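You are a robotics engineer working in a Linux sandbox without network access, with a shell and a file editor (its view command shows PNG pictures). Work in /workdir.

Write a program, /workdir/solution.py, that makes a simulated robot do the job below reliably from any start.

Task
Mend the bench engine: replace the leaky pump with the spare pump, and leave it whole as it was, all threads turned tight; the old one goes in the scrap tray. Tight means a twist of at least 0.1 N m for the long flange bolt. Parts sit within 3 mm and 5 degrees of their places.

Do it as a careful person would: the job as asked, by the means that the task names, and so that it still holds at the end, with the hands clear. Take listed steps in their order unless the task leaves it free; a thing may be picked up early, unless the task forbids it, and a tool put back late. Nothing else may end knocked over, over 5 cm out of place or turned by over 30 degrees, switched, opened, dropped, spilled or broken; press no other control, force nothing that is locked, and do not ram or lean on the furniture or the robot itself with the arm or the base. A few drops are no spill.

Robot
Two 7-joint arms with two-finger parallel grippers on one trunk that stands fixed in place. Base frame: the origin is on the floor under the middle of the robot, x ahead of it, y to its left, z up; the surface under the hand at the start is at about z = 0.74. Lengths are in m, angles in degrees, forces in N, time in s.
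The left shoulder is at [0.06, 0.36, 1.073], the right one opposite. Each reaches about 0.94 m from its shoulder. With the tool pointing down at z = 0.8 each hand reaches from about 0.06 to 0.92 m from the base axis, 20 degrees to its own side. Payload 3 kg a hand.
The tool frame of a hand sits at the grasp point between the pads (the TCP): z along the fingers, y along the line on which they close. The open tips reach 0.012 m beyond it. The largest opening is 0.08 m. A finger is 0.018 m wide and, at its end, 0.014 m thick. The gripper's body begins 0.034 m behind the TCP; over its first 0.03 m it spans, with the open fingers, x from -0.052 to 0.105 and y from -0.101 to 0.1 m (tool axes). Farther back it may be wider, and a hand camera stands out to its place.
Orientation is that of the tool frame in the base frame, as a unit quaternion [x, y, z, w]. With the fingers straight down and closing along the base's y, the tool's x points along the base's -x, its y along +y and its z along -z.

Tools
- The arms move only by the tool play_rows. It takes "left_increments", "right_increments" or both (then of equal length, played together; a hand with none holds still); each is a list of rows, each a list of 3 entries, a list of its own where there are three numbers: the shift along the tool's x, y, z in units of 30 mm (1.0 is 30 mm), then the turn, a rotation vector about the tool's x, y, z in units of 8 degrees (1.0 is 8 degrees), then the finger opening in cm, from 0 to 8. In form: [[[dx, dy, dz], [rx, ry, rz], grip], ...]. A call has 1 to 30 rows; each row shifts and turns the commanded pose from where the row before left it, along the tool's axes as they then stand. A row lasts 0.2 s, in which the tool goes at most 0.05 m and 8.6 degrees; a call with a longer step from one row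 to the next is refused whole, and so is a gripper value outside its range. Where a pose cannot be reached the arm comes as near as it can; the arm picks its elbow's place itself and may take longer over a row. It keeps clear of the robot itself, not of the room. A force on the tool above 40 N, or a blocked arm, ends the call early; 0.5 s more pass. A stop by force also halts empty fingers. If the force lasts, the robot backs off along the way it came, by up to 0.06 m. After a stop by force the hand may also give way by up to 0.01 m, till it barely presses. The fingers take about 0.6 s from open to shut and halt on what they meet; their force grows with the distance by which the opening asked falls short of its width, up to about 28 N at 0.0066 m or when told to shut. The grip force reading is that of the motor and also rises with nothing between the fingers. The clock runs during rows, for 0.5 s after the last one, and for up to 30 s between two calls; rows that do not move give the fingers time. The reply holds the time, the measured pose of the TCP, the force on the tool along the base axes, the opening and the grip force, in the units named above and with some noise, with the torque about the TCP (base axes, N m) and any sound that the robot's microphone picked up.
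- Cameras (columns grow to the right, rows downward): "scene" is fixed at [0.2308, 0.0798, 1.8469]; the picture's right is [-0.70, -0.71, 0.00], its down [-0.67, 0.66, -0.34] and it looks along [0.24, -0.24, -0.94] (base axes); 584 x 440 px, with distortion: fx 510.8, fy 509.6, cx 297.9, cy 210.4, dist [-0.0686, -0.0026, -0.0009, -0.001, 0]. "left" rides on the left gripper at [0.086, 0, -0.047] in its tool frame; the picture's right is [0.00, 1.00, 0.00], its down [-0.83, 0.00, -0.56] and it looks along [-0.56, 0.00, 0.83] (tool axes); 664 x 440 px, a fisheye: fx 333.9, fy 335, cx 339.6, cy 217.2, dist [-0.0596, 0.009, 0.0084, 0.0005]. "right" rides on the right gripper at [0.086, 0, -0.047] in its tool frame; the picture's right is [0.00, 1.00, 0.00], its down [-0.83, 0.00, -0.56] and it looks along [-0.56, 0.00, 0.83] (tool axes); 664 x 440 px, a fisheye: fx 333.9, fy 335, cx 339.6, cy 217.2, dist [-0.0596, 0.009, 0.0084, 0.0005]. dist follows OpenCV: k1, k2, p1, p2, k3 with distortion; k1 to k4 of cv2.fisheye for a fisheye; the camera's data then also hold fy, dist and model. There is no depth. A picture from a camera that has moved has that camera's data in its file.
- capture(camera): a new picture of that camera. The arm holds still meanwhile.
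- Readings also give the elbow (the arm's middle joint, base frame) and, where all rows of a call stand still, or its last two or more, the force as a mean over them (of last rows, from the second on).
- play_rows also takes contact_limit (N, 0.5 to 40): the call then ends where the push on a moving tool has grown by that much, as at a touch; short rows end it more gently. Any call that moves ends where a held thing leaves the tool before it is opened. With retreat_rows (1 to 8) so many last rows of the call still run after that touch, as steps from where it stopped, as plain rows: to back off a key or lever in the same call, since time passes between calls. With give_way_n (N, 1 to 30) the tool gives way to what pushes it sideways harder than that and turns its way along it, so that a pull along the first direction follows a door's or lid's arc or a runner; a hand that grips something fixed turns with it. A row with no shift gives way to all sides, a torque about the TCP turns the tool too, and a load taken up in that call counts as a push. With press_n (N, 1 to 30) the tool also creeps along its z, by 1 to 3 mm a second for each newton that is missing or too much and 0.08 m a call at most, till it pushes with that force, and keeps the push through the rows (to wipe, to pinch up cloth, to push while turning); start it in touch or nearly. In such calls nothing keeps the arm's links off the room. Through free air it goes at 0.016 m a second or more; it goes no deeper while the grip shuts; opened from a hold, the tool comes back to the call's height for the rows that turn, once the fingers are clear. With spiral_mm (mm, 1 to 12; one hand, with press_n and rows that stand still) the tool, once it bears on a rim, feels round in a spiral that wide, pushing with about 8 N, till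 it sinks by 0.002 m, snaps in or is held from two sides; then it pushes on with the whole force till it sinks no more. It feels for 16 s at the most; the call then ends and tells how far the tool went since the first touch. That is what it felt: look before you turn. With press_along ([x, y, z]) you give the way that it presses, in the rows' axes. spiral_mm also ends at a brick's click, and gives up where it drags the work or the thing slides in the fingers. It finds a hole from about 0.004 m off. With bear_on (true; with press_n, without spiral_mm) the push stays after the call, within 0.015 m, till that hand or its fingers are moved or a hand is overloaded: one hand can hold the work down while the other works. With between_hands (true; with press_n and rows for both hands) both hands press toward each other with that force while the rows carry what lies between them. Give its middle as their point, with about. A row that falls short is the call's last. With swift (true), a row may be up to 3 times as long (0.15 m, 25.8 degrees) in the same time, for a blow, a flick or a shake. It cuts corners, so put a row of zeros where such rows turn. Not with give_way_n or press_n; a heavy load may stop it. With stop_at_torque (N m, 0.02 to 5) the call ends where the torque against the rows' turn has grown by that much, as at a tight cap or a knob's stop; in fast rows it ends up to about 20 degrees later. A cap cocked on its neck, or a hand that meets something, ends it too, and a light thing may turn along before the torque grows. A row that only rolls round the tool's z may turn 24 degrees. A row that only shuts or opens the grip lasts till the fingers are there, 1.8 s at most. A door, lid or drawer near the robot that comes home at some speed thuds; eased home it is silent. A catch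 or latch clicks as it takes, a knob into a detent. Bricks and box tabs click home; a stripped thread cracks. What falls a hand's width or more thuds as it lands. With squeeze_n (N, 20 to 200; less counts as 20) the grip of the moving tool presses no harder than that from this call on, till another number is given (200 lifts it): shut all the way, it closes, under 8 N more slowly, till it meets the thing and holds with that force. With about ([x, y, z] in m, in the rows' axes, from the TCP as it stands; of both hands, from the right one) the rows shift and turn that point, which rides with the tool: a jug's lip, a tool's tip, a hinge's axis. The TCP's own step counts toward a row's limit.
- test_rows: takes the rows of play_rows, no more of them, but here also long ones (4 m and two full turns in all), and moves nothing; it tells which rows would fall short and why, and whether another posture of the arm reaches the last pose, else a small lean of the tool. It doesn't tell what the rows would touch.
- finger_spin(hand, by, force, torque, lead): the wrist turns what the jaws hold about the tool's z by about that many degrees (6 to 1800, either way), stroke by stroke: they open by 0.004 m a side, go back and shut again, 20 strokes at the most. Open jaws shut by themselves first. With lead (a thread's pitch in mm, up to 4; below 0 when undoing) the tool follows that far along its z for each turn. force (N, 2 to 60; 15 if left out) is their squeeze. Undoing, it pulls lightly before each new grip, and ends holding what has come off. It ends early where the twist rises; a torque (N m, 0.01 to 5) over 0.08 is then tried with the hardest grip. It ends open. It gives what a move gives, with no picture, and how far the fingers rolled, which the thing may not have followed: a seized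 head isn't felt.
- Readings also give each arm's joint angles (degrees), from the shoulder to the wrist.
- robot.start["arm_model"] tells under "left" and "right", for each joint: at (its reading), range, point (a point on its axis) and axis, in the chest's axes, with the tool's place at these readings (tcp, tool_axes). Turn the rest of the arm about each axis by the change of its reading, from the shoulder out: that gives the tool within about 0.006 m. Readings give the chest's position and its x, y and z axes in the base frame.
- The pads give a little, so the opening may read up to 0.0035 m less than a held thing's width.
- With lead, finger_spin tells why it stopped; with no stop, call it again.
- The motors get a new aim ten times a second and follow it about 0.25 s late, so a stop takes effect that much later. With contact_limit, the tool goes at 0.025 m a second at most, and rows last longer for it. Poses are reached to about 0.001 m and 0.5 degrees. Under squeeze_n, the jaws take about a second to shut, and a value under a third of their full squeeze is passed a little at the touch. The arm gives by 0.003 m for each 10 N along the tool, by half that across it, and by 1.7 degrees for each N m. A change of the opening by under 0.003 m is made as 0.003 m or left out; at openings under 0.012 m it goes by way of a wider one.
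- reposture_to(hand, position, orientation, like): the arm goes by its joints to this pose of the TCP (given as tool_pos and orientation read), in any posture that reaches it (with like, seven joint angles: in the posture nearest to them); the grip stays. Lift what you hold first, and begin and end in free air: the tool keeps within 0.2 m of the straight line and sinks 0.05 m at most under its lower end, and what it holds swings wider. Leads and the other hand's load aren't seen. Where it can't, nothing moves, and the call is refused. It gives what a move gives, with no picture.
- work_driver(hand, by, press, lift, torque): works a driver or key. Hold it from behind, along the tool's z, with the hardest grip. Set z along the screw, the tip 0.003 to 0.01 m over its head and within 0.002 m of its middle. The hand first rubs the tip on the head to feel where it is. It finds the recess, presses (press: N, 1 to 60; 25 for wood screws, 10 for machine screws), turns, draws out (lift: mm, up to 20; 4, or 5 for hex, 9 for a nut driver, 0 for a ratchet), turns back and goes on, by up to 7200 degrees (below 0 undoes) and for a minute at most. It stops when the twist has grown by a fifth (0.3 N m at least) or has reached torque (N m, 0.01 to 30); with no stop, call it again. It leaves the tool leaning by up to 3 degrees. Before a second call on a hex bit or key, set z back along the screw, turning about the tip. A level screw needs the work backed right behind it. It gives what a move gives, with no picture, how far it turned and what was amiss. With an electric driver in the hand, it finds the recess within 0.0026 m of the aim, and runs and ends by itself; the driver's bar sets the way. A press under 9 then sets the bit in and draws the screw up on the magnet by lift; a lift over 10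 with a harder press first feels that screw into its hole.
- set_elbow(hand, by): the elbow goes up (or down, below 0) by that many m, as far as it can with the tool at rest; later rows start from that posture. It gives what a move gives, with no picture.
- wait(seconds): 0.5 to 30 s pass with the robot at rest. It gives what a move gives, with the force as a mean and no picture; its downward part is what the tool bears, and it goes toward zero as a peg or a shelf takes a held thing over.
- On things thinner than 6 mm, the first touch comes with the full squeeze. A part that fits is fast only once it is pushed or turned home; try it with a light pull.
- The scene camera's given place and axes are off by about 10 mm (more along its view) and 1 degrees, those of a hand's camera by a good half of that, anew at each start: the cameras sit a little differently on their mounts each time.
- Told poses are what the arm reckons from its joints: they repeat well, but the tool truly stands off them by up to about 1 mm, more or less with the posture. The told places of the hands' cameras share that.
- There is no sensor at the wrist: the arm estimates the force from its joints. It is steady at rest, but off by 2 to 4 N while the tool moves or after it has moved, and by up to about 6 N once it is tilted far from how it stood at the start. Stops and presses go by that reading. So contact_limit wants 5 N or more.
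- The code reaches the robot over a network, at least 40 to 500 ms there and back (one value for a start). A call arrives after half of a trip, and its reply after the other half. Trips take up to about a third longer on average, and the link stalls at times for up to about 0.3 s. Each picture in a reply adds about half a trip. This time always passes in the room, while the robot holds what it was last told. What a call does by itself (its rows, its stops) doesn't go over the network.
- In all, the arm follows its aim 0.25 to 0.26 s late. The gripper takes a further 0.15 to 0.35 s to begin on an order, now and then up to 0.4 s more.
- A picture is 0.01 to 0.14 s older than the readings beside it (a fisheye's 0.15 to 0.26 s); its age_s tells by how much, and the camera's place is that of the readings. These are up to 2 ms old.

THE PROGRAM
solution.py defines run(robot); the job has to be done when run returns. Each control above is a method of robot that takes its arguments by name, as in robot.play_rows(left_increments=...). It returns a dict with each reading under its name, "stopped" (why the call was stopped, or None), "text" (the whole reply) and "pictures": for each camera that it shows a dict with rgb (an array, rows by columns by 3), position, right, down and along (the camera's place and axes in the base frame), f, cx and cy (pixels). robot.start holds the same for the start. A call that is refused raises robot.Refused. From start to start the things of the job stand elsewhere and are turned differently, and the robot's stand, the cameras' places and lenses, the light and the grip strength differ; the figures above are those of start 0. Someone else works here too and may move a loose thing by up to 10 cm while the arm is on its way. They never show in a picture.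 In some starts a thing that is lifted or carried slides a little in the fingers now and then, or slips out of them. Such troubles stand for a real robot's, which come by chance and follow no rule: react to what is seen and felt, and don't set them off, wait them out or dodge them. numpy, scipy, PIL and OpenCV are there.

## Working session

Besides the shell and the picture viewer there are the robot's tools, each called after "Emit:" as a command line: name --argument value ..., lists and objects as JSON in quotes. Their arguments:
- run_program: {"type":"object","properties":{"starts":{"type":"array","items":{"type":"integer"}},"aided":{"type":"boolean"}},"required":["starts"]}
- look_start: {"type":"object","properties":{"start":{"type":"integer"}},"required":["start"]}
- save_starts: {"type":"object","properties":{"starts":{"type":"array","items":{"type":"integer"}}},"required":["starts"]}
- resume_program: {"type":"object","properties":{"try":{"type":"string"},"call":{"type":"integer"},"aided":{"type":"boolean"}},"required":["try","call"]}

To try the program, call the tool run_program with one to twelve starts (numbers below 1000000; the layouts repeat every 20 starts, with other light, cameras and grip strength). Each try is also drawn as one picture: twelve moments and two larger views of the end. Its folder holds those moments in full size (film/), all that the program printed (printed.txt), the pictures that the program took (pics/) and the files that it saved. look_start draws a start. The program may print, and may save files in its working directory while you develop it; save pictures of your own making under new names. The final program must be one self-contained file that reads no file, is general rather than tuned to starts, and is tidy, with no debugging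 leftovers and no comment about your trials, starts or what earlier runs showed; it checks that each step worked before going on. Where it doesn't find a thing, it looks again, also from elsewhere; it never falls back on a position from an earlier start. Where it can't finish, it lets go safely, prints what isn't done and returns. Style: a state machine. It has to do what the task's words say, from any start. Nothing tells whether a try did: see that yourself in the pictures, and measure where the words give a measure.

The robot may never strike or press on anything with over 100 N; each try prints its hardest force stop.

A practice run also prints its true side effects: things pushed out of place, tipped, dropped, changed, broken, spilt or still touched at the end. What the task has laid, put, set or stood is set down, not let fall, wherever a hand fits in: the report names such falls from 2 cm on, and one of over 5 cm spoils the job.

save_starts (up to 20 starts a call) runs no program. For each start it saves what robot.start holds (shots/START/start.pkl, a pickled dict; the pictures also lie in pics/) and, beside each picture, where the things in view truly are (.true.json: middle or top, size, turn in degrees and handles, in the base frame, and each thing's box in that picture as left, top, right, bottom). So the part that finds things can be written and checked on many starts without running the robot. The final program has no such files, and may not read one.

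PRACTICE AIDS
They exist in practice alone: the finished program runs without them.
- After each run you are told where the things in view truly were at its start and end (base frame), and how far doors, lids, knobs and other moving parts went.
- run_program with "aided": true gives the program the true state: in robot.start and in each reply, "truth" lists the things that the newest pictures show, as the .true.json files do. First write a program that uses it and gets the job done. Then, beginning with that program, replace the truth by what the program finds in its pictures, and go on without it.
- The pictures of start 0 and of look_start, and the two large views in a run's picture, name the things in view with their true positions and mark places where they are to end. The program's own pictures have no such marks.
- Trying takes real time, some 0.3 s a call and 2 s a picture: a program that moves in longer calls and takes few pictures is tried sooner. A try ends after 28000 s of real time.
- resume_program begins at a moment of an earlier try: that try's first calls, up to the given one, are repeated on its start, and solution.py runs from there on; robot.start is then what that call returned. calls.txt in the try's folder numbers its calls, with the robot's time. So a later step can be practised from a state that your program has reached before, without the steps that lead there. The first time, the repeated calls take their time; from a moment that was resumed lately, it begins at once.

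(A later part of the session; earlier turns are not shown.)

View /tmp/m_scene_0.png

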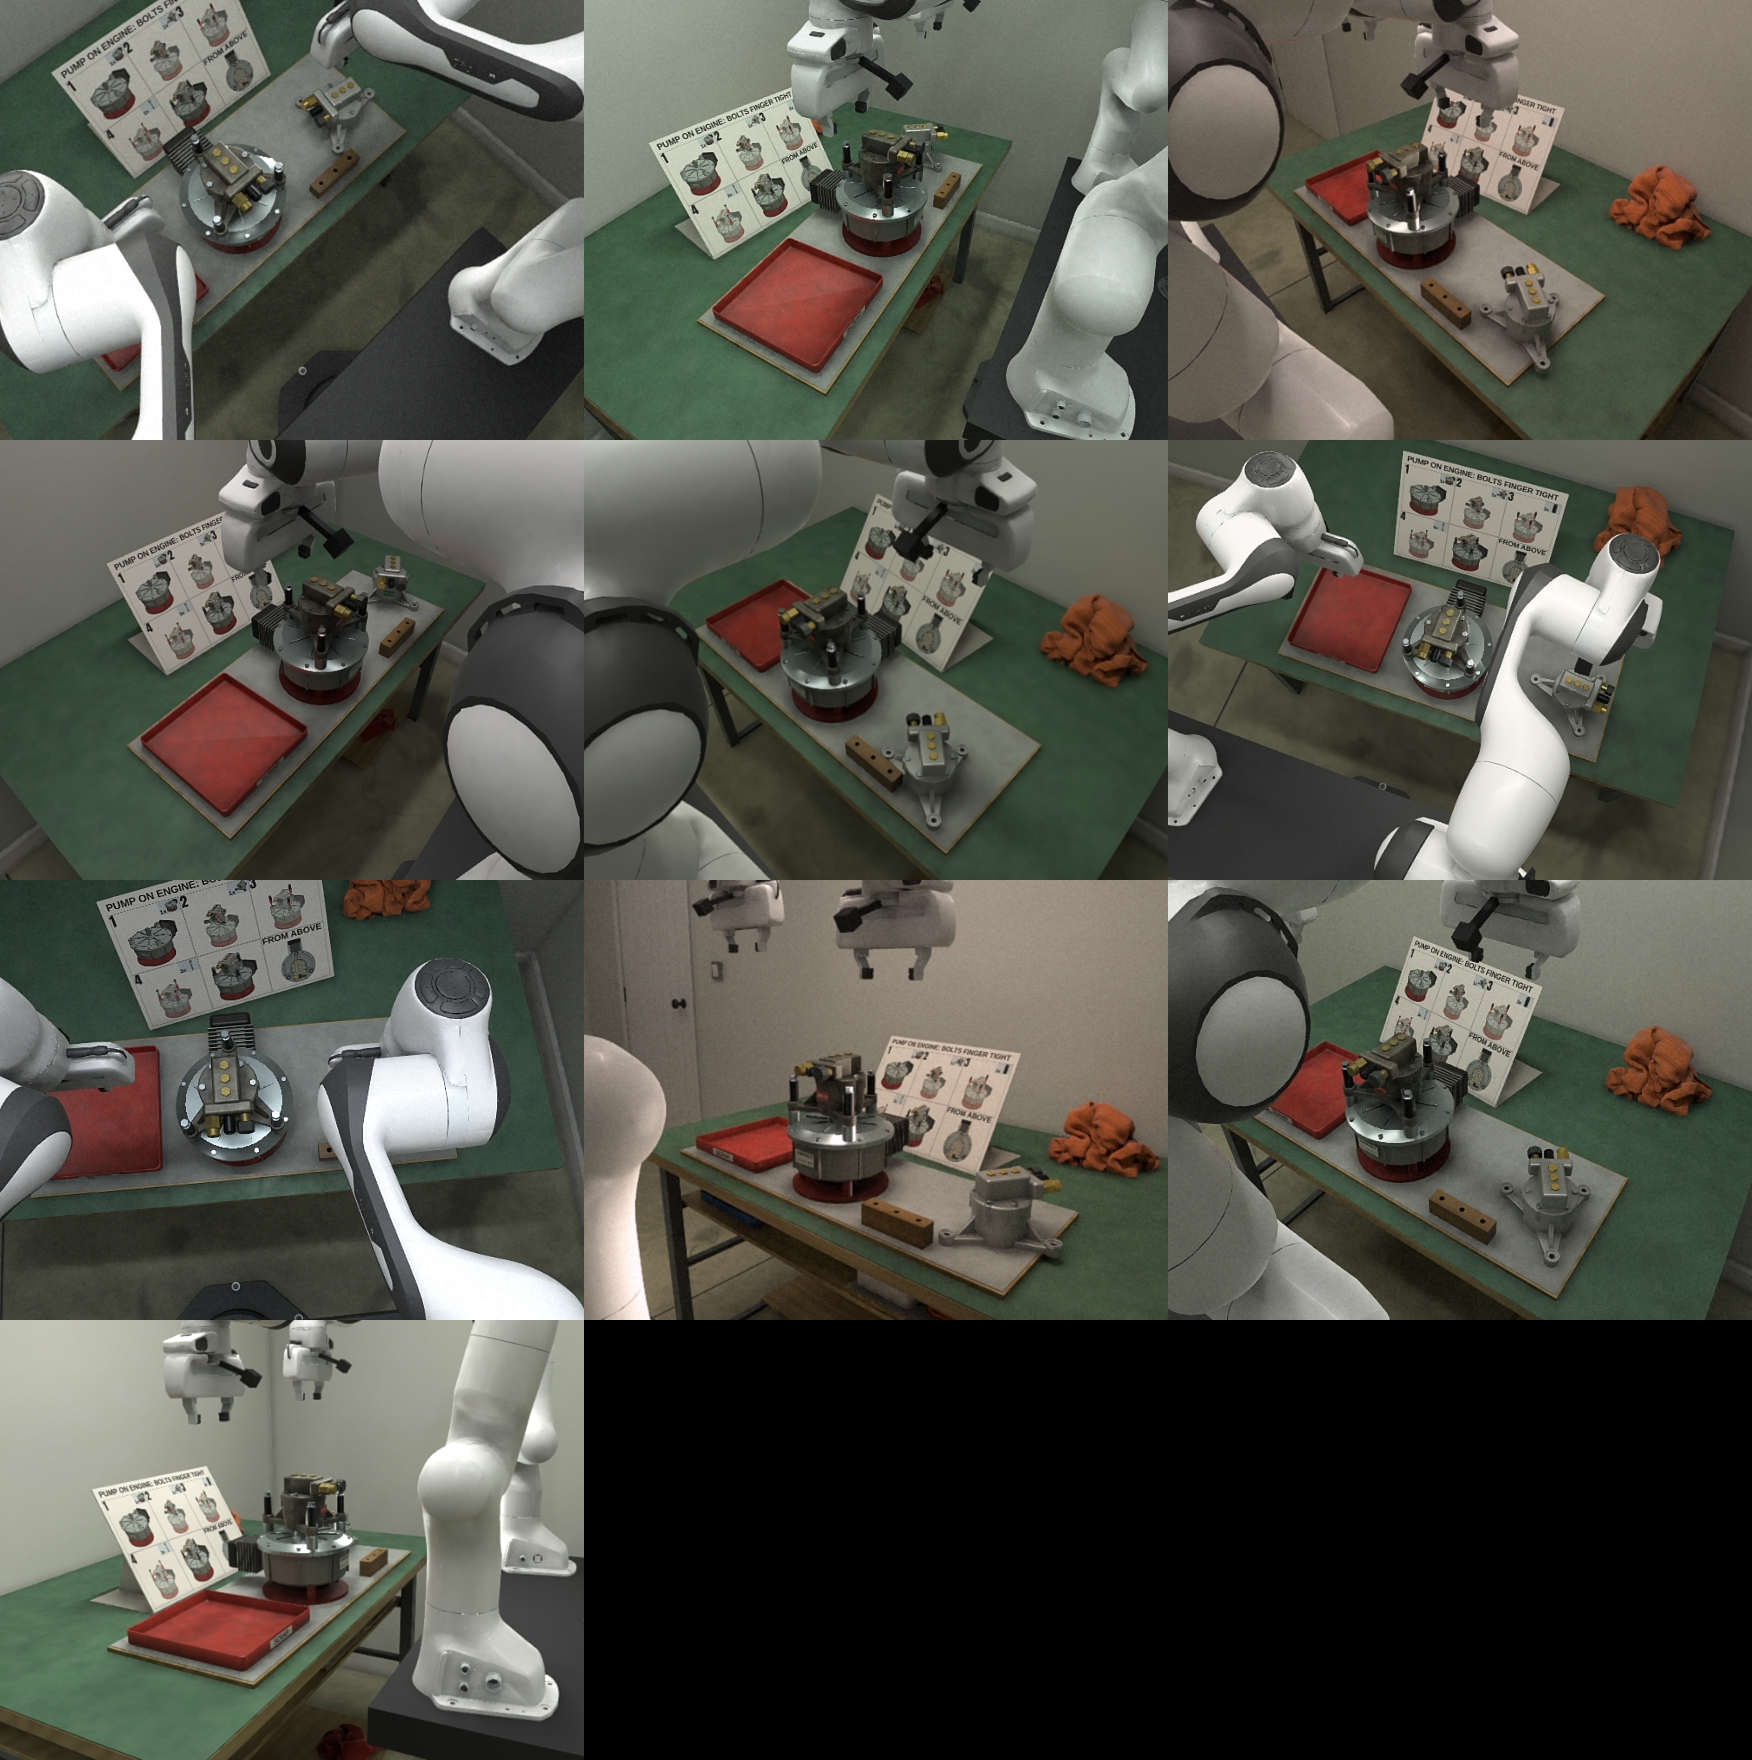

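View /tmp/m_right_0.png

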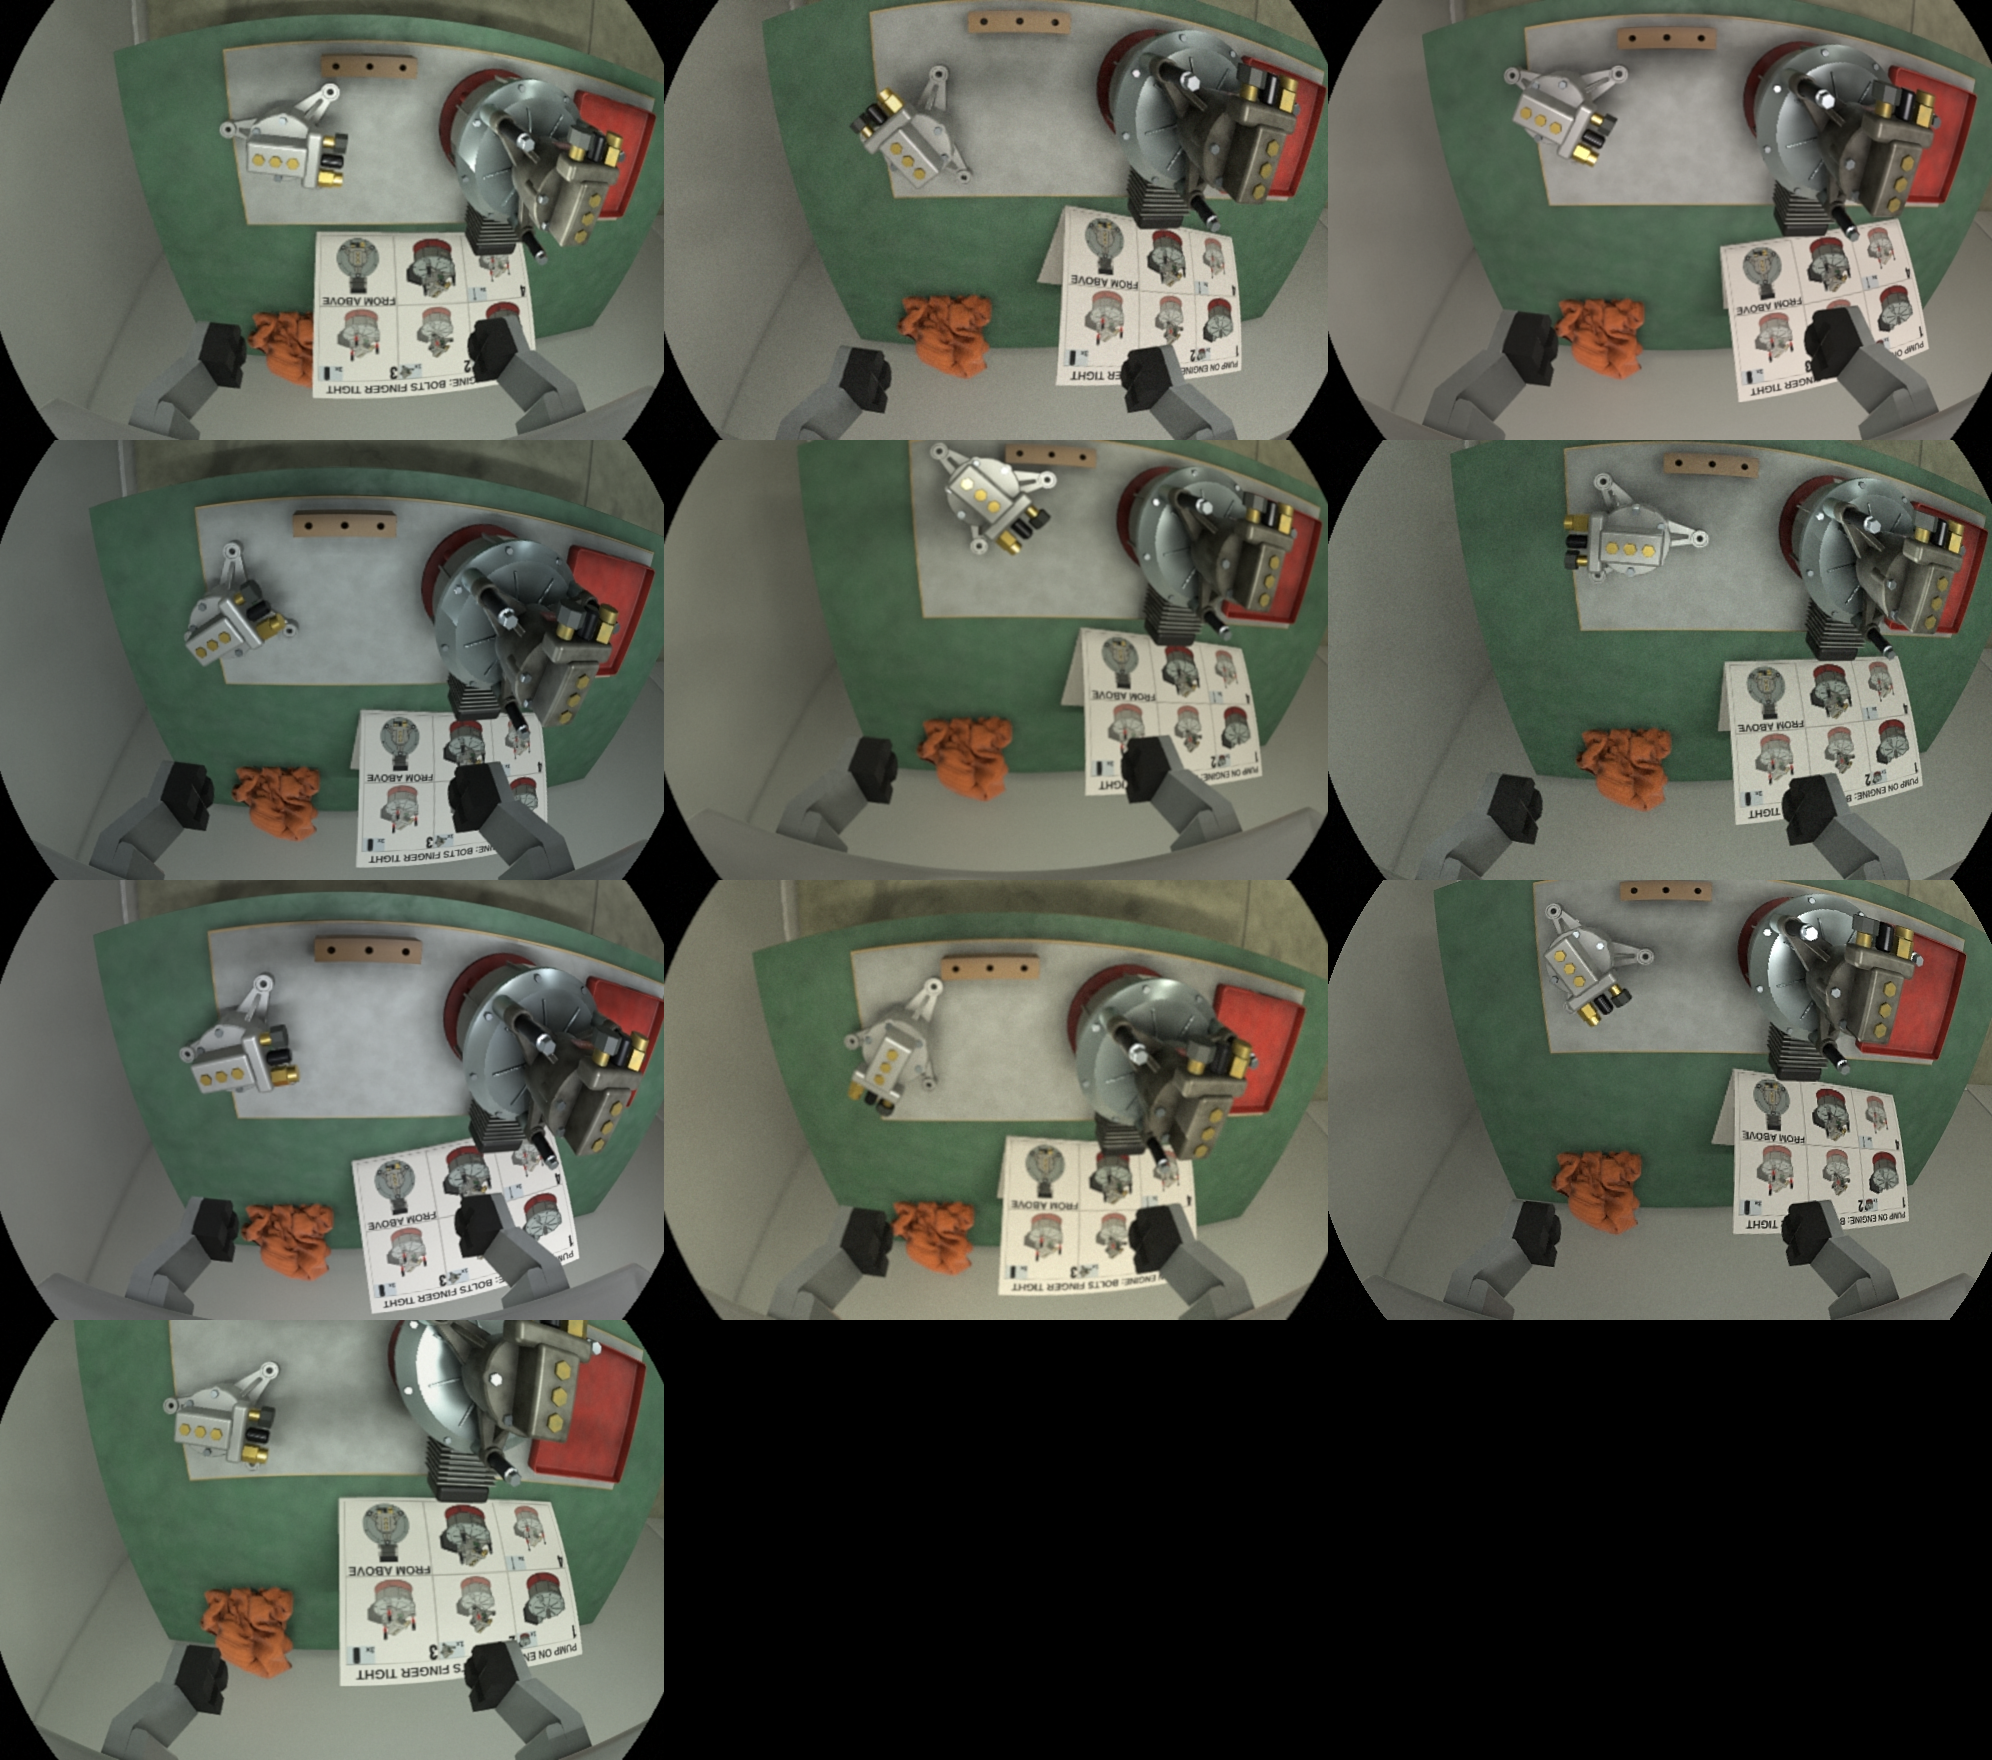

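View /tmp/m_scene_1.png

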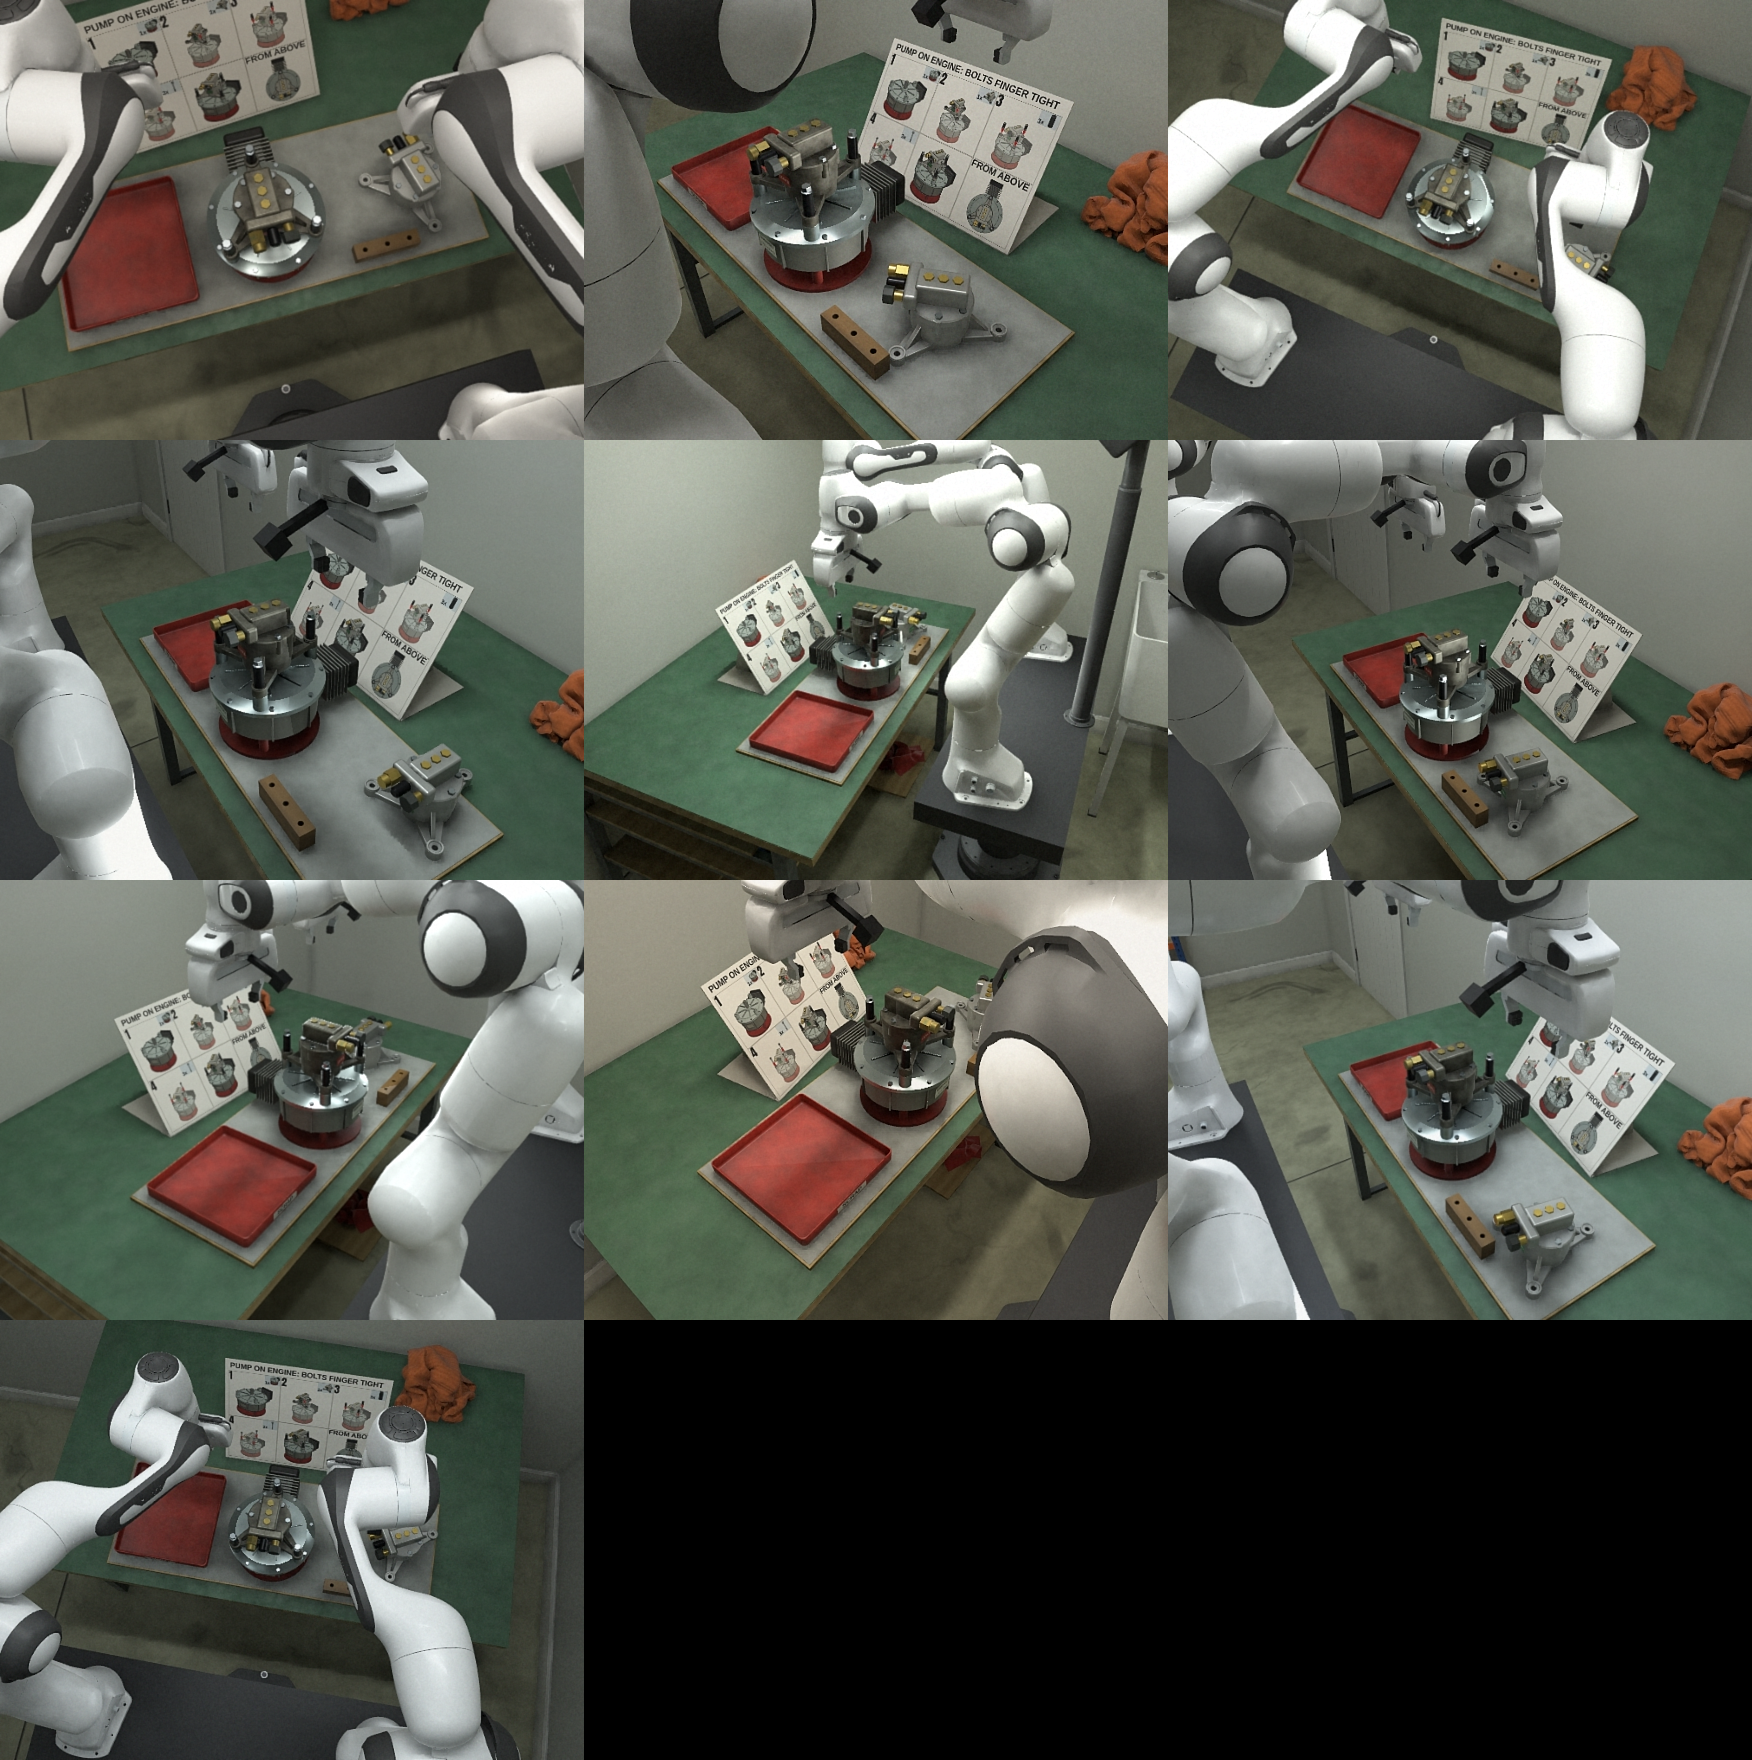

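```bash
mkdir -p /workdir/dev && cd /workdir/dev && cat > lib0.py <<'EOF'
import numpy as np, cv2, pickle
from scipy.spatial.transform import Rotation as Rot

DOWN = np.diag([-1.0, 1.0, -1.0])
def rz(deg): return Rot.from_euler('z', deg, degrees=True).as_matrix()
def ry(deg): return Rot.from_euler('y', deg, degrees=True).as_matrix()
def rx(deg): return Rot.from_euler('x', deg, degrees=True).as_matrix()
def down(yaw=0.0, pitch=0.0): return rz(yaw) @ ry(pitch) @ DOWN

class Arm:
    def __init__(s, robot, hand):
        s.robot, s.hand = robot, hand
        s.r = robot.start
        s.grip = s.width * 100
        s.shots = []
    @property
    def pos(s): return np.array(s.r[s.hand + '_tool_pos'])
    @property
    def R(s): return Rot.from_quat(s.r[s.hand + '_orientation']).as_matrix()
    @property
    def width(s): return s.r[s.hand + '_gripper_width']
    @property
    def force(s): return np.array(s.r[s.hand + '_force'])
    def show(s, tag=''):
        r = s.r; h = s.hand
        e = Rot.from_matrix(s.R @ DOWN.T).as_euler('xyz', degrees=True).round(2)
        print(f"[{r['time_s']:.1f}] {tag} pos {s.pos.round(4)} rpy {e} F {s.force} M {r[h+'_moment']} w {s.width} g {r[h+'_grip_force']} q {r[h+'_joint angles']} stop {r['stopped']}")
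        extra = [l for l in r['text'].split('\n') if not l.startswith(('left_', 'right_', 'time_s', 'chest'))]
        if extra: print('     ', extra)
    def play(s, rows, **kw):
        s.r = s.robot.play_rows(**{s.hand + '_increments': rows}, **kw)
        return s.r
    def rows(s, p, R, step=0.04, turn=7.5, p0=None, R0=None):
        p0 = s.pos if p0 is None else p0; R0 = s.R if R0 is None else R0
        rv = Rot.from_matrix(R0.T @ R).as_rotvec()
        n = int(max(1, np.ceil(np.linalg.norm(p - p0) / step), np.ceil(np.degrees(np.linalg.norm(rv)) / turn)))
        out = []
        for i in range(n):
            Ri = R0 @ Rot.from_rotvec(rv * i / n).as_matrix()
            out.append([(Ri.T @ (p - p0) / n / 0.03).tolist(), (np.degrees(rv) / n / 8).tolist(), s.grip])
        return out
    def move(s, p, R=None, step=0.04, tag='move', **kw):
        p = np.array(p, float); R = s.R if R is None else R
        rows = s.rows(p, R, step)
        for i in range(0, len(rows), 30):
            s.play(rows[i:i + 30], **kw)
            if s.r['stopped']: break
        s.show(tag + ' ' + str(p.round(4)))
    def jaws(s, cm, **kw):
        s.grip = cm
        s.play([[[0, 0, 0], [0, 0, 0], cm]], **kw); s.show('jaws')
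    def shot(s, name, cam=None):
        cam = cam or s.hand
        r = s.robot.capture(camera=cam)
        s.r = r
        p = r['pictures'][cam]
        cv2.imwrite(f'{name}.png', p['rgb'][..., ::-1])
        pickle.dump(dict(pic=p, pos=s.pos, R=s.R, truth=r.get('truth'), width=s.width), open(f'{name}.pkl', 'wb'))
        return p
EOF
cat > e1.py <<'EOF'
def run(robot):
    print([m for m in dir(robot) if not m.startswith('_')])
    R = Arm(robot, 'right'); L = Arm(robot, 'left')
    print(robot.start.keys()); print(robot.start['truth'])
    L.move([0.45, 0.36, 1.2], down())
    print(L.r.keys(), L.r['pictures'].keys())
    R.r = L.r
    E = np.array([0.58, -0.11, 0])
    R.move([0.62, -0.11, 1.2], down()); R.shot('a0')
    R.move([0.66, -0.11, 1.16], down(0, 25)); R.shot('a1')
    R.move([0.62, -0.11, 1.10], down(0, 0)); R.shot('a2')
    R.move([0.52, -0.11, 1.08], down(0, 0)); R.shot('a3')
    R.move([0.66, -0.11, 1.12], down(0, -15)); R.shot('a4')
    R.move([0.58, -0.25, 1.10], down(90, 0)); R.shot('a5')
    R.move([0.58, -0.27, 1.00], down(90, -20)); R.shot('a6')
    R.move([0.58, -0.33, 0.95], down(90, -25)); R.shot('a7')
    R.move([0.58, -0.36, 1.05], down(0, 0)); R.shot('a8')
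    R.move([0.6, -0.455, 0.95], down(0, 0)); R.shot('a9')
    R.move([0.52, -0.33, 0.88], down(0, 0)); R.shot('a10')
    R.move([0.52, -0.33, 1.1], down(0, 0)); R.shot('s0', 'scene')
EOF
cat lib0.py e1.py > ../solution.py
```

```text
(no output)
```

Emit:
run_program --starts '[0]' --aided true

```text
start 0: the program crashed; ended at 5 s after 3 calls; force stops 0; side effects: none; picture: runs/002_start0/film.png
truly, at the start (base frame, m): spare pump middle [0.586, -0.455, 0.808], turned 171.0 degrees; spacer middle [0.514, -0.035, 0.945], turned -90.0 degrees; spacer middle [0.514, -0.185, 0.945], turned -90.0 degrees; spacer middle [0.664, -0.11, 0.945], turned -90.0 degrees; long flange bolt middle [0.514, -0.035, 0.939], turned -90.0 degrees; long flange bolt middle [0.514, -0.185, 0.939], turned -90.0 degrees; long flange bolt middle [0.664, -0.11, 0.939], turned -90.0 degrees; leaky pump middle [0.58, -0.11, 0.963], turned -90.0 degrees; swap scrap top [0.605, 0.175, 0.756], turned -90.0 degrees; scrap tray middle [0.605, 0.175, 0.767], turned -90.0 degrees; bench engine middle [0.61, -0.11, 0.846], turned -90.0 degrees
truly, at the end (base frame, m): spare pump middle [0.586, -0.455, 0.808], turned 171.0 degrees; spacer middle [0.514, -0.035, 0.945], turned -90.0 degrees; spacer middle [0.514, -0.185, 0.945], turned -90.0 degrees; spacer middle [0.664, -0.11, 0.945], turned -90.0 degrees; long flange bolt middle [0.514, -0.035, 0.939], turned -90.0 degrees; long flange bolt middle [0.514, -0.185, 0.939], turned -90.0 degrees; long flange bolt middle [0.664, -0.11, 0.939], turned -90.0 degrees; leaky pump middle [0.58, -0.11, 0.963], turned -90.0 degrees; swap scrap top [0.605, 0.175, 0.756], turned -90.0 degrees; bench engine middle [0.61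, -0.11, 0.846], turned -90.0 degrees
 'size': [0.017, 0.017, 0.08], 'yaw': -90.0, 'tilt': 0, 'foot_top_z': [0.899, 0.978]}, {'name': 'long flange bolt', 'centre': [0.664, -0.11, 0.939], 'size': [0.017, 0.017, 0.08], 'yaw': -90.0, 'tilt': 0, 'foot_top_z': [0.899, 0.978]}, {'name': 'leaky pump', 'centre': [0.58, -0.11, 0.963], 'size': [0.177, 0.196, 0.112], 'yaw': -90.0, 'tilt': 0, 'foot_top_z': [0.907, 1.019]}, {'name': 'swap scrap', 'top': [0.605, 0.175, 0.756], 'size': [0.244, 0.254], 'yaw': -90.0}, {'name': 'scrap tray', 'centre': [0.605, 0.175, 0.767], 'size': [0.25, 0.26, 0.03], 'yaw': -90.0, 'tilt': 0, 'foot_top_z': [0.752, 0.782]}, {'name': 'bench engine', 'centre': [0.61, -0.11, 0.846], 'size': [0.216, 0.296, 0.189], 'yaw': -90.0, 'tilt': 0, 'foot_top_z': [0.752, 0.941]}]
[1.9] move [0.45 0.36 1.2 ] pos [0.4505 0.36   1.2   ] rpy [-0.23  0.    0.  ] F [ 0.  -0.1  0.7] M [-0.02, 0.02, 0.06] w 0.08 g 0.0 q [9.9, -31.0, -7.8, 129.8, -3.9, 80.9, 3.8] stop None
      ["left joints allow a turn about the tool's z of: [270.0, -180.0]"]
dict_keys(['stopped', 'text', 'time_s', 'left_tool_pos', 'left_orientation', 'left_force', 'left_moment', 'left_gripper_width', 'left_grip_force', 'left_joint angles', 'left_elbow', 'right_tool_pos', 'right_orientation', 'right_force', 'right_moment', 'right_gripper_width', 'right_grip_force', 'right_joint angles', 'right_elbow', "left joints allow a turn about the tool's z of", 'chest position', 'chest axes', 'truth', 'pictures']) dict_keys([])
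[4.1] move [ 0.62 -0.11  1.2 ] pos [ 0.6192 -0.1098  1.2009] rpy [-0.11 -0.   -0.11] F [-0.5 -0.3  0.9] M [-0.05, -0.22, -0.04] w 0.08 g 0.0 q [12.2, 9.9, 13.3, 87.0, -2.4, 83.5, 25.7] stop None
      ["right joints allow a turn about the tool's z of: [90.0, -230.0]"]
Traceback (most recent call last):
  File "solution.py", line 68, in run
    R.move([0.62, -0.11, 1.2], down()); R.shot('a0')
                                        ~~~~~~^^^^^^
  File "solution.py", line 58, in shot
    pickle.dump(dict(pic=p, pos=s.pos, R=s.R, truth=r.get('truth'), width=s.width), open(f'{name}.pkl', 'wb'))
                                ^^^^^
  File "solution.py", line 17, in pos
    def pos(s): return np.array(s.r[s.hand + '_tool_pos'])
                                ~~~^^^^^^^^^^^^^^^^^^^^^^
KeyError: 'right_tool_pos'
```

```bash
cd /workdir/dev && head -c 900 ../runs/002_start0/printed.txt; ls -R ../runs/002_start0; python3 - <<'EOF'
s=open('lib0.py').read()
s=s.replace("""        s.r = r
        p = r['pictures'][cam]""","""        p = r['pictures'][cam]""")
open('lib0.py','w').write(s)
s=open('e1.py').read()
s=s.replace("; print(robot.start['truth'])","")
s+="    print(robot.capture(camera='right')['text'])\n"
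open('e1.py','w').write(s)
EOF
cat lib0.py e1.py > ../solution.py
```

```text
['Refused', 'start']
dict_keys(['stopped', 'text', 'time_s', 'left_tool_pos', 'left_orientation', 'left_force', 'left_moment', 'left_gripper_width', 'left_grip_force', 'left_joint angles', 'left_elbow', 'right_tool_pos', 'right_orientation', 'right_force', 'right_moment', 'right_gripper_width', 'right_grip_force', 'right_joint angles', 'right_elbow', 'chest position', 'chest axes', 'truth', 'pictures', 'arm_model'])
[{'name': 'spare pump', 'centre': [0.586, -0.455, 0.808], 'size': [0.177, 0.196, 0.112], 'yaw': 171.0, 'tilt': 0, 'foot_top_z': [0.752, 0.864]}, {'name': 'spacer', 'centre': [0.514, -0.035, 0.945], 'size': [0.018, 0.018, 0.045], 'yaw': -90.0, 'tilt': 0, 'foot_top_z': [0.923, 0.968]}, {'name': 'spacer', 'centre': [0.514, -0.185, 0.945], 'size': [0.018, 0.018, 0.045], 'yaw': -90.0, 'tilt': 0, 'foot_top_z': [0.923, 0.968]}, {'name': 'spacer', 'centre': [0.664, -0.11, 0.945], 'si../runs/002_start0:
a0.png
calls.txt
film
film.png
pics
printed.txt
solution.py

../runs/002_start0/film:
00_0s.png
01_0s.png
02_0s.png
03_0s.png
04_0s.png
05_0s.png
06_5s.png
07_5s.png
08_5s.png
09_5s.png
10_5s.png
11_5s.png

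../runs/002_start0/pics:
000_left.json
000_left.png
000_right.json
000_right.png
000_scene.json
000_scene.png
003_right.json
003_right.png
```

Emit:
run_program --starts '[0]' --aided true

```text
start 0: the program ran to its end; ended at 34 s after 26 calls; force stops 0; side effects: none; picture: runs/003_start0/film.png
truly, at the start (base frame, m): spare pump middle [0.586, -0.455, 0.808], turned 171.0 degrees; spacer middle [0.514, -0.035, 0.945], turned -90.0 degrees; spacer middle [0.514, -0.185, 0.945], turned -90.0 degrees; spacer middle [0.664, -0.11, 0.945], turned -90.0 degrees; long flange bolt middle [0.514, -0.035, 0.939], turned -90.0 degrees; long flange bolt middle [0.514, -0.185, 0.939], turned -90.0 degrees; long flange bolt middle [0.664, -0.11, 0.939], turned -90.0 degrees; leaky pump middle [0.58, -0.11, 0.963], turned -90.0 degrees; swap scrap top [0.605, 0.175, 0.756], turned -90.0 degrees; scrap tray middle [0.605, 0.175, 0.767], turned -90.0 degrees; bench engine middle [0.61, -0.11, 0.846], turned -90.0 degrees
truly, at the end (base frame, m): spare pump middle [0.586, -0.455, 0.808], turned 171.0 degrees; spacer middle [0.514, -0.035, 0.945], turned -90.0 degrees; spacer middle [0.514, -0.185, 0.945], turned -90.0 degrees; spacer middle [0.664, -0.11, 0.945], turned -90.0 degrees; long flange bolt middle [0.514, -0.035, 0.939], turned -90.0 degrees; long flange bolt middle [0.514, -0.185, 0.939], turned -90.0 degrees; long flange bolt middle [0.664, -0.11, 0.939], turned -90.0 degrees; leaky pump middle [0.58, -0.11, 0.963], turned -90.0 degrees; swap scrap top [0.605, 0.175, 0.756], turned -90.0 degrees; bench engine middle [0.61, -0.11, 0.846], turned -90.0 degrees; engine board middle [0.605, -0.11, 0.766], turned -90.0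 degrees
 allow a turn about the tool's z of: [90.0, -240.0]"]
[12.3] move [ 0.52 -0.11  1.08] pos [ 0.5201 -0.1109  1.0795] rpy [ 0.   -0.34  0.  ] F [ 1.4  0.5 -0.3] M [0.1, 0.24, 0.19] w 0.08 g 0.0 q [13.5, -4.8, 14.6, 122.8, 1.2, 61.6, 27.6] stop None
      ["right joints allow a turn about the tool's z of: [90.0, -230.0]"]
[14.5] move [ 0.66 -0.11  1.12] pos [ 0.6605 -0.1101  1.1202] rpy [  0.15 -14.59  -0.25] F [-0.5  1.3 -0.9] M [-0.1, -0.09, -0.04] w 0.08 g 0.1 q [12.0, 9.2, 12.6, 103.6, -9.7, 54.4, 29.3] stop None
      ["right joints allow a turn about the tool's z of: [90.0, -240.0]"]
[18.5] move [ 0.58 -0.25  1.1 ] pos [ 0.5803 -0.2502  1.0996] rpy [-2.400e-01  8.000e-02  9.016e+01] F [ 1.7  1.9 -0.2] M [-0.17, 0.14, 0.0] w 0.08 g 0.1 q [3.2, -4.0, 8.6, 119.1, 0.5, 64.8, -78.6] stop None
      ["right joints allow a turn about the tool's z of: [190.0, -130.0]"]
[20.8] move [ 0.58 -0.27  1.  ] pos [ 0.5797 -0.2703  1.    ] rpy [ -0.21 -20.11  89.79] F [ 0.1 -0.8 -2.2] M [0.25, -0.04, -0.09] w 0.08 g 0.1 q [0.8, 1.1, 4.0, 129.5, 26.2, 50.5, -102.0] stop None
      ["right joints allow a turn about the tool's z of: [220.0, -100.0]"]
[22.4] move [ 0.58 -0.33  0.95] pos [ 0.58   -0.3302  0.9497] rpy [  0.44 -25.08  89.9 ] F [ 0.5  0.5 -2.4] M [0.05, 0.02, -0.03] w 0.08 g 0.1 q [-3.7, 6.8, 0.8, 129.9, 33.4, 50.2, -116.2] stop None
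      ["right joints allow a turn about the tool's z of: [230.0, -90.0]"]
[26.3] move [ 0.58 -0.36  1.05] pos [ 0.5792 -0.3589  1.0502] rpy [-0.34 -0.23  0.12] F [0.8 0.8 0.1] M [-0.16, 0.04, -0.03] w 0.08 g 0.0 q [-2.8, -3.7, 3.0, 126.2, -0.2, 57.1, 0.2] stop None
      ["right joints allow a turn about the tool's z of: [120.0, -210.0]"]
[28.4] move [ 0.6   -0.455  0.95 ] pos [ 0.6001 -0.4553  0.9504] rpy [ 0.23  0.34 -0.11] F [1.9 0.5 0.1] M [0.01, 0.17, -0.01] w 0.08 g 0.1 q [-8.1, 9.3, -2.0, 125.8, 0.7, 45.2, -10.5] stop None
      ["right joints allow a turn about the tool's z of: [130.0, -200.0]"]
[30.7] move [ 0.52 -0.33  0.88] pos [ 0.5199 -0.3296  0.8785] rpy [-0.46 -0.23  0.34] F [1.5 1.1 0.7] M [-0.07, 0.19, -0.03] w 0.08 g 0.1 q [0.2, 5.5, 3.5, 145.2, -1.7, 29.2, 5.0] stop None
      ["right joints allow a turn about the tool's z of: [110.0, -220.0]"]
[33.1] move [ 0.52 -0.33  1.1 ] pos [ 0.5199 -0.3322  1.1006] rpy [ 0.46  0.   -0.34] F [0.1 0.5 0.1] M [-0.13, -0.11, -0.17] w 0.08 g 0.2 q [-3.1, -16.4, 6.0, 131.9, 2.4, 64.4, 1.9] stop None
      ["right joints allow a turn about the tool's z of: [120.0, -220.0]"]
taken
```

```bash
cd /workdir; ls runs/003_start0; cat > dev/mont.py <<'EOF'
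import sys
from PIL import Image
def mont(files, out, cols=2, scale=1.0, rot=False):
    ims=[Image.open(f).convert('RGB') for f in files]
    if rot: ims=[i.rotate(180) for i in ims]
    ims=[i.resize((int(i.width*scale),int(i.height*scale)),Image.LANCZOS) for i in ims]
    w=max(i.width for i in ims);h=max(i.height for i in ims)
    m=Image.new('RGB',(w*cols,h*((len(ims)+cols-1)//cols)))
    for j,i in enumerate(ims): m.paste(i,((j%cols)*w,(j//cols)*h))
    m.save(out)
if __name__=='__main__':
    out,cols,scale=sys.argv[1],int(sys.argv[2]),float(sys.argv[3])
    mont(sys.argv[4:],out,cols,scale)
EOF
cd runs/003_start0; python3 ../../dev/mont.py /tmp/m.png 2 1 a0.png a1.png a2.png a3.png a4.png a5.png;  python3 ../../dev/mont.py /tmp/m2.png 2 1 a6.png a7.png a9.png a10.png
```

```text
a0.pkl
a0.png
a1.pkl
a1.png
a10.pkl
a10.png
a2.pkl
a2.png
a3.pkl
a3.png
a4.pkl
a4.png
a5.pkl
a5.png
a6.pkl
a6.png
a7.pkl
a7.png
a8.pkl
a8.png
a9.pkl
a9.png
calls.txt
film
film.png
pics
printed.txt
s0.pkl
s0.png
solution.py
```

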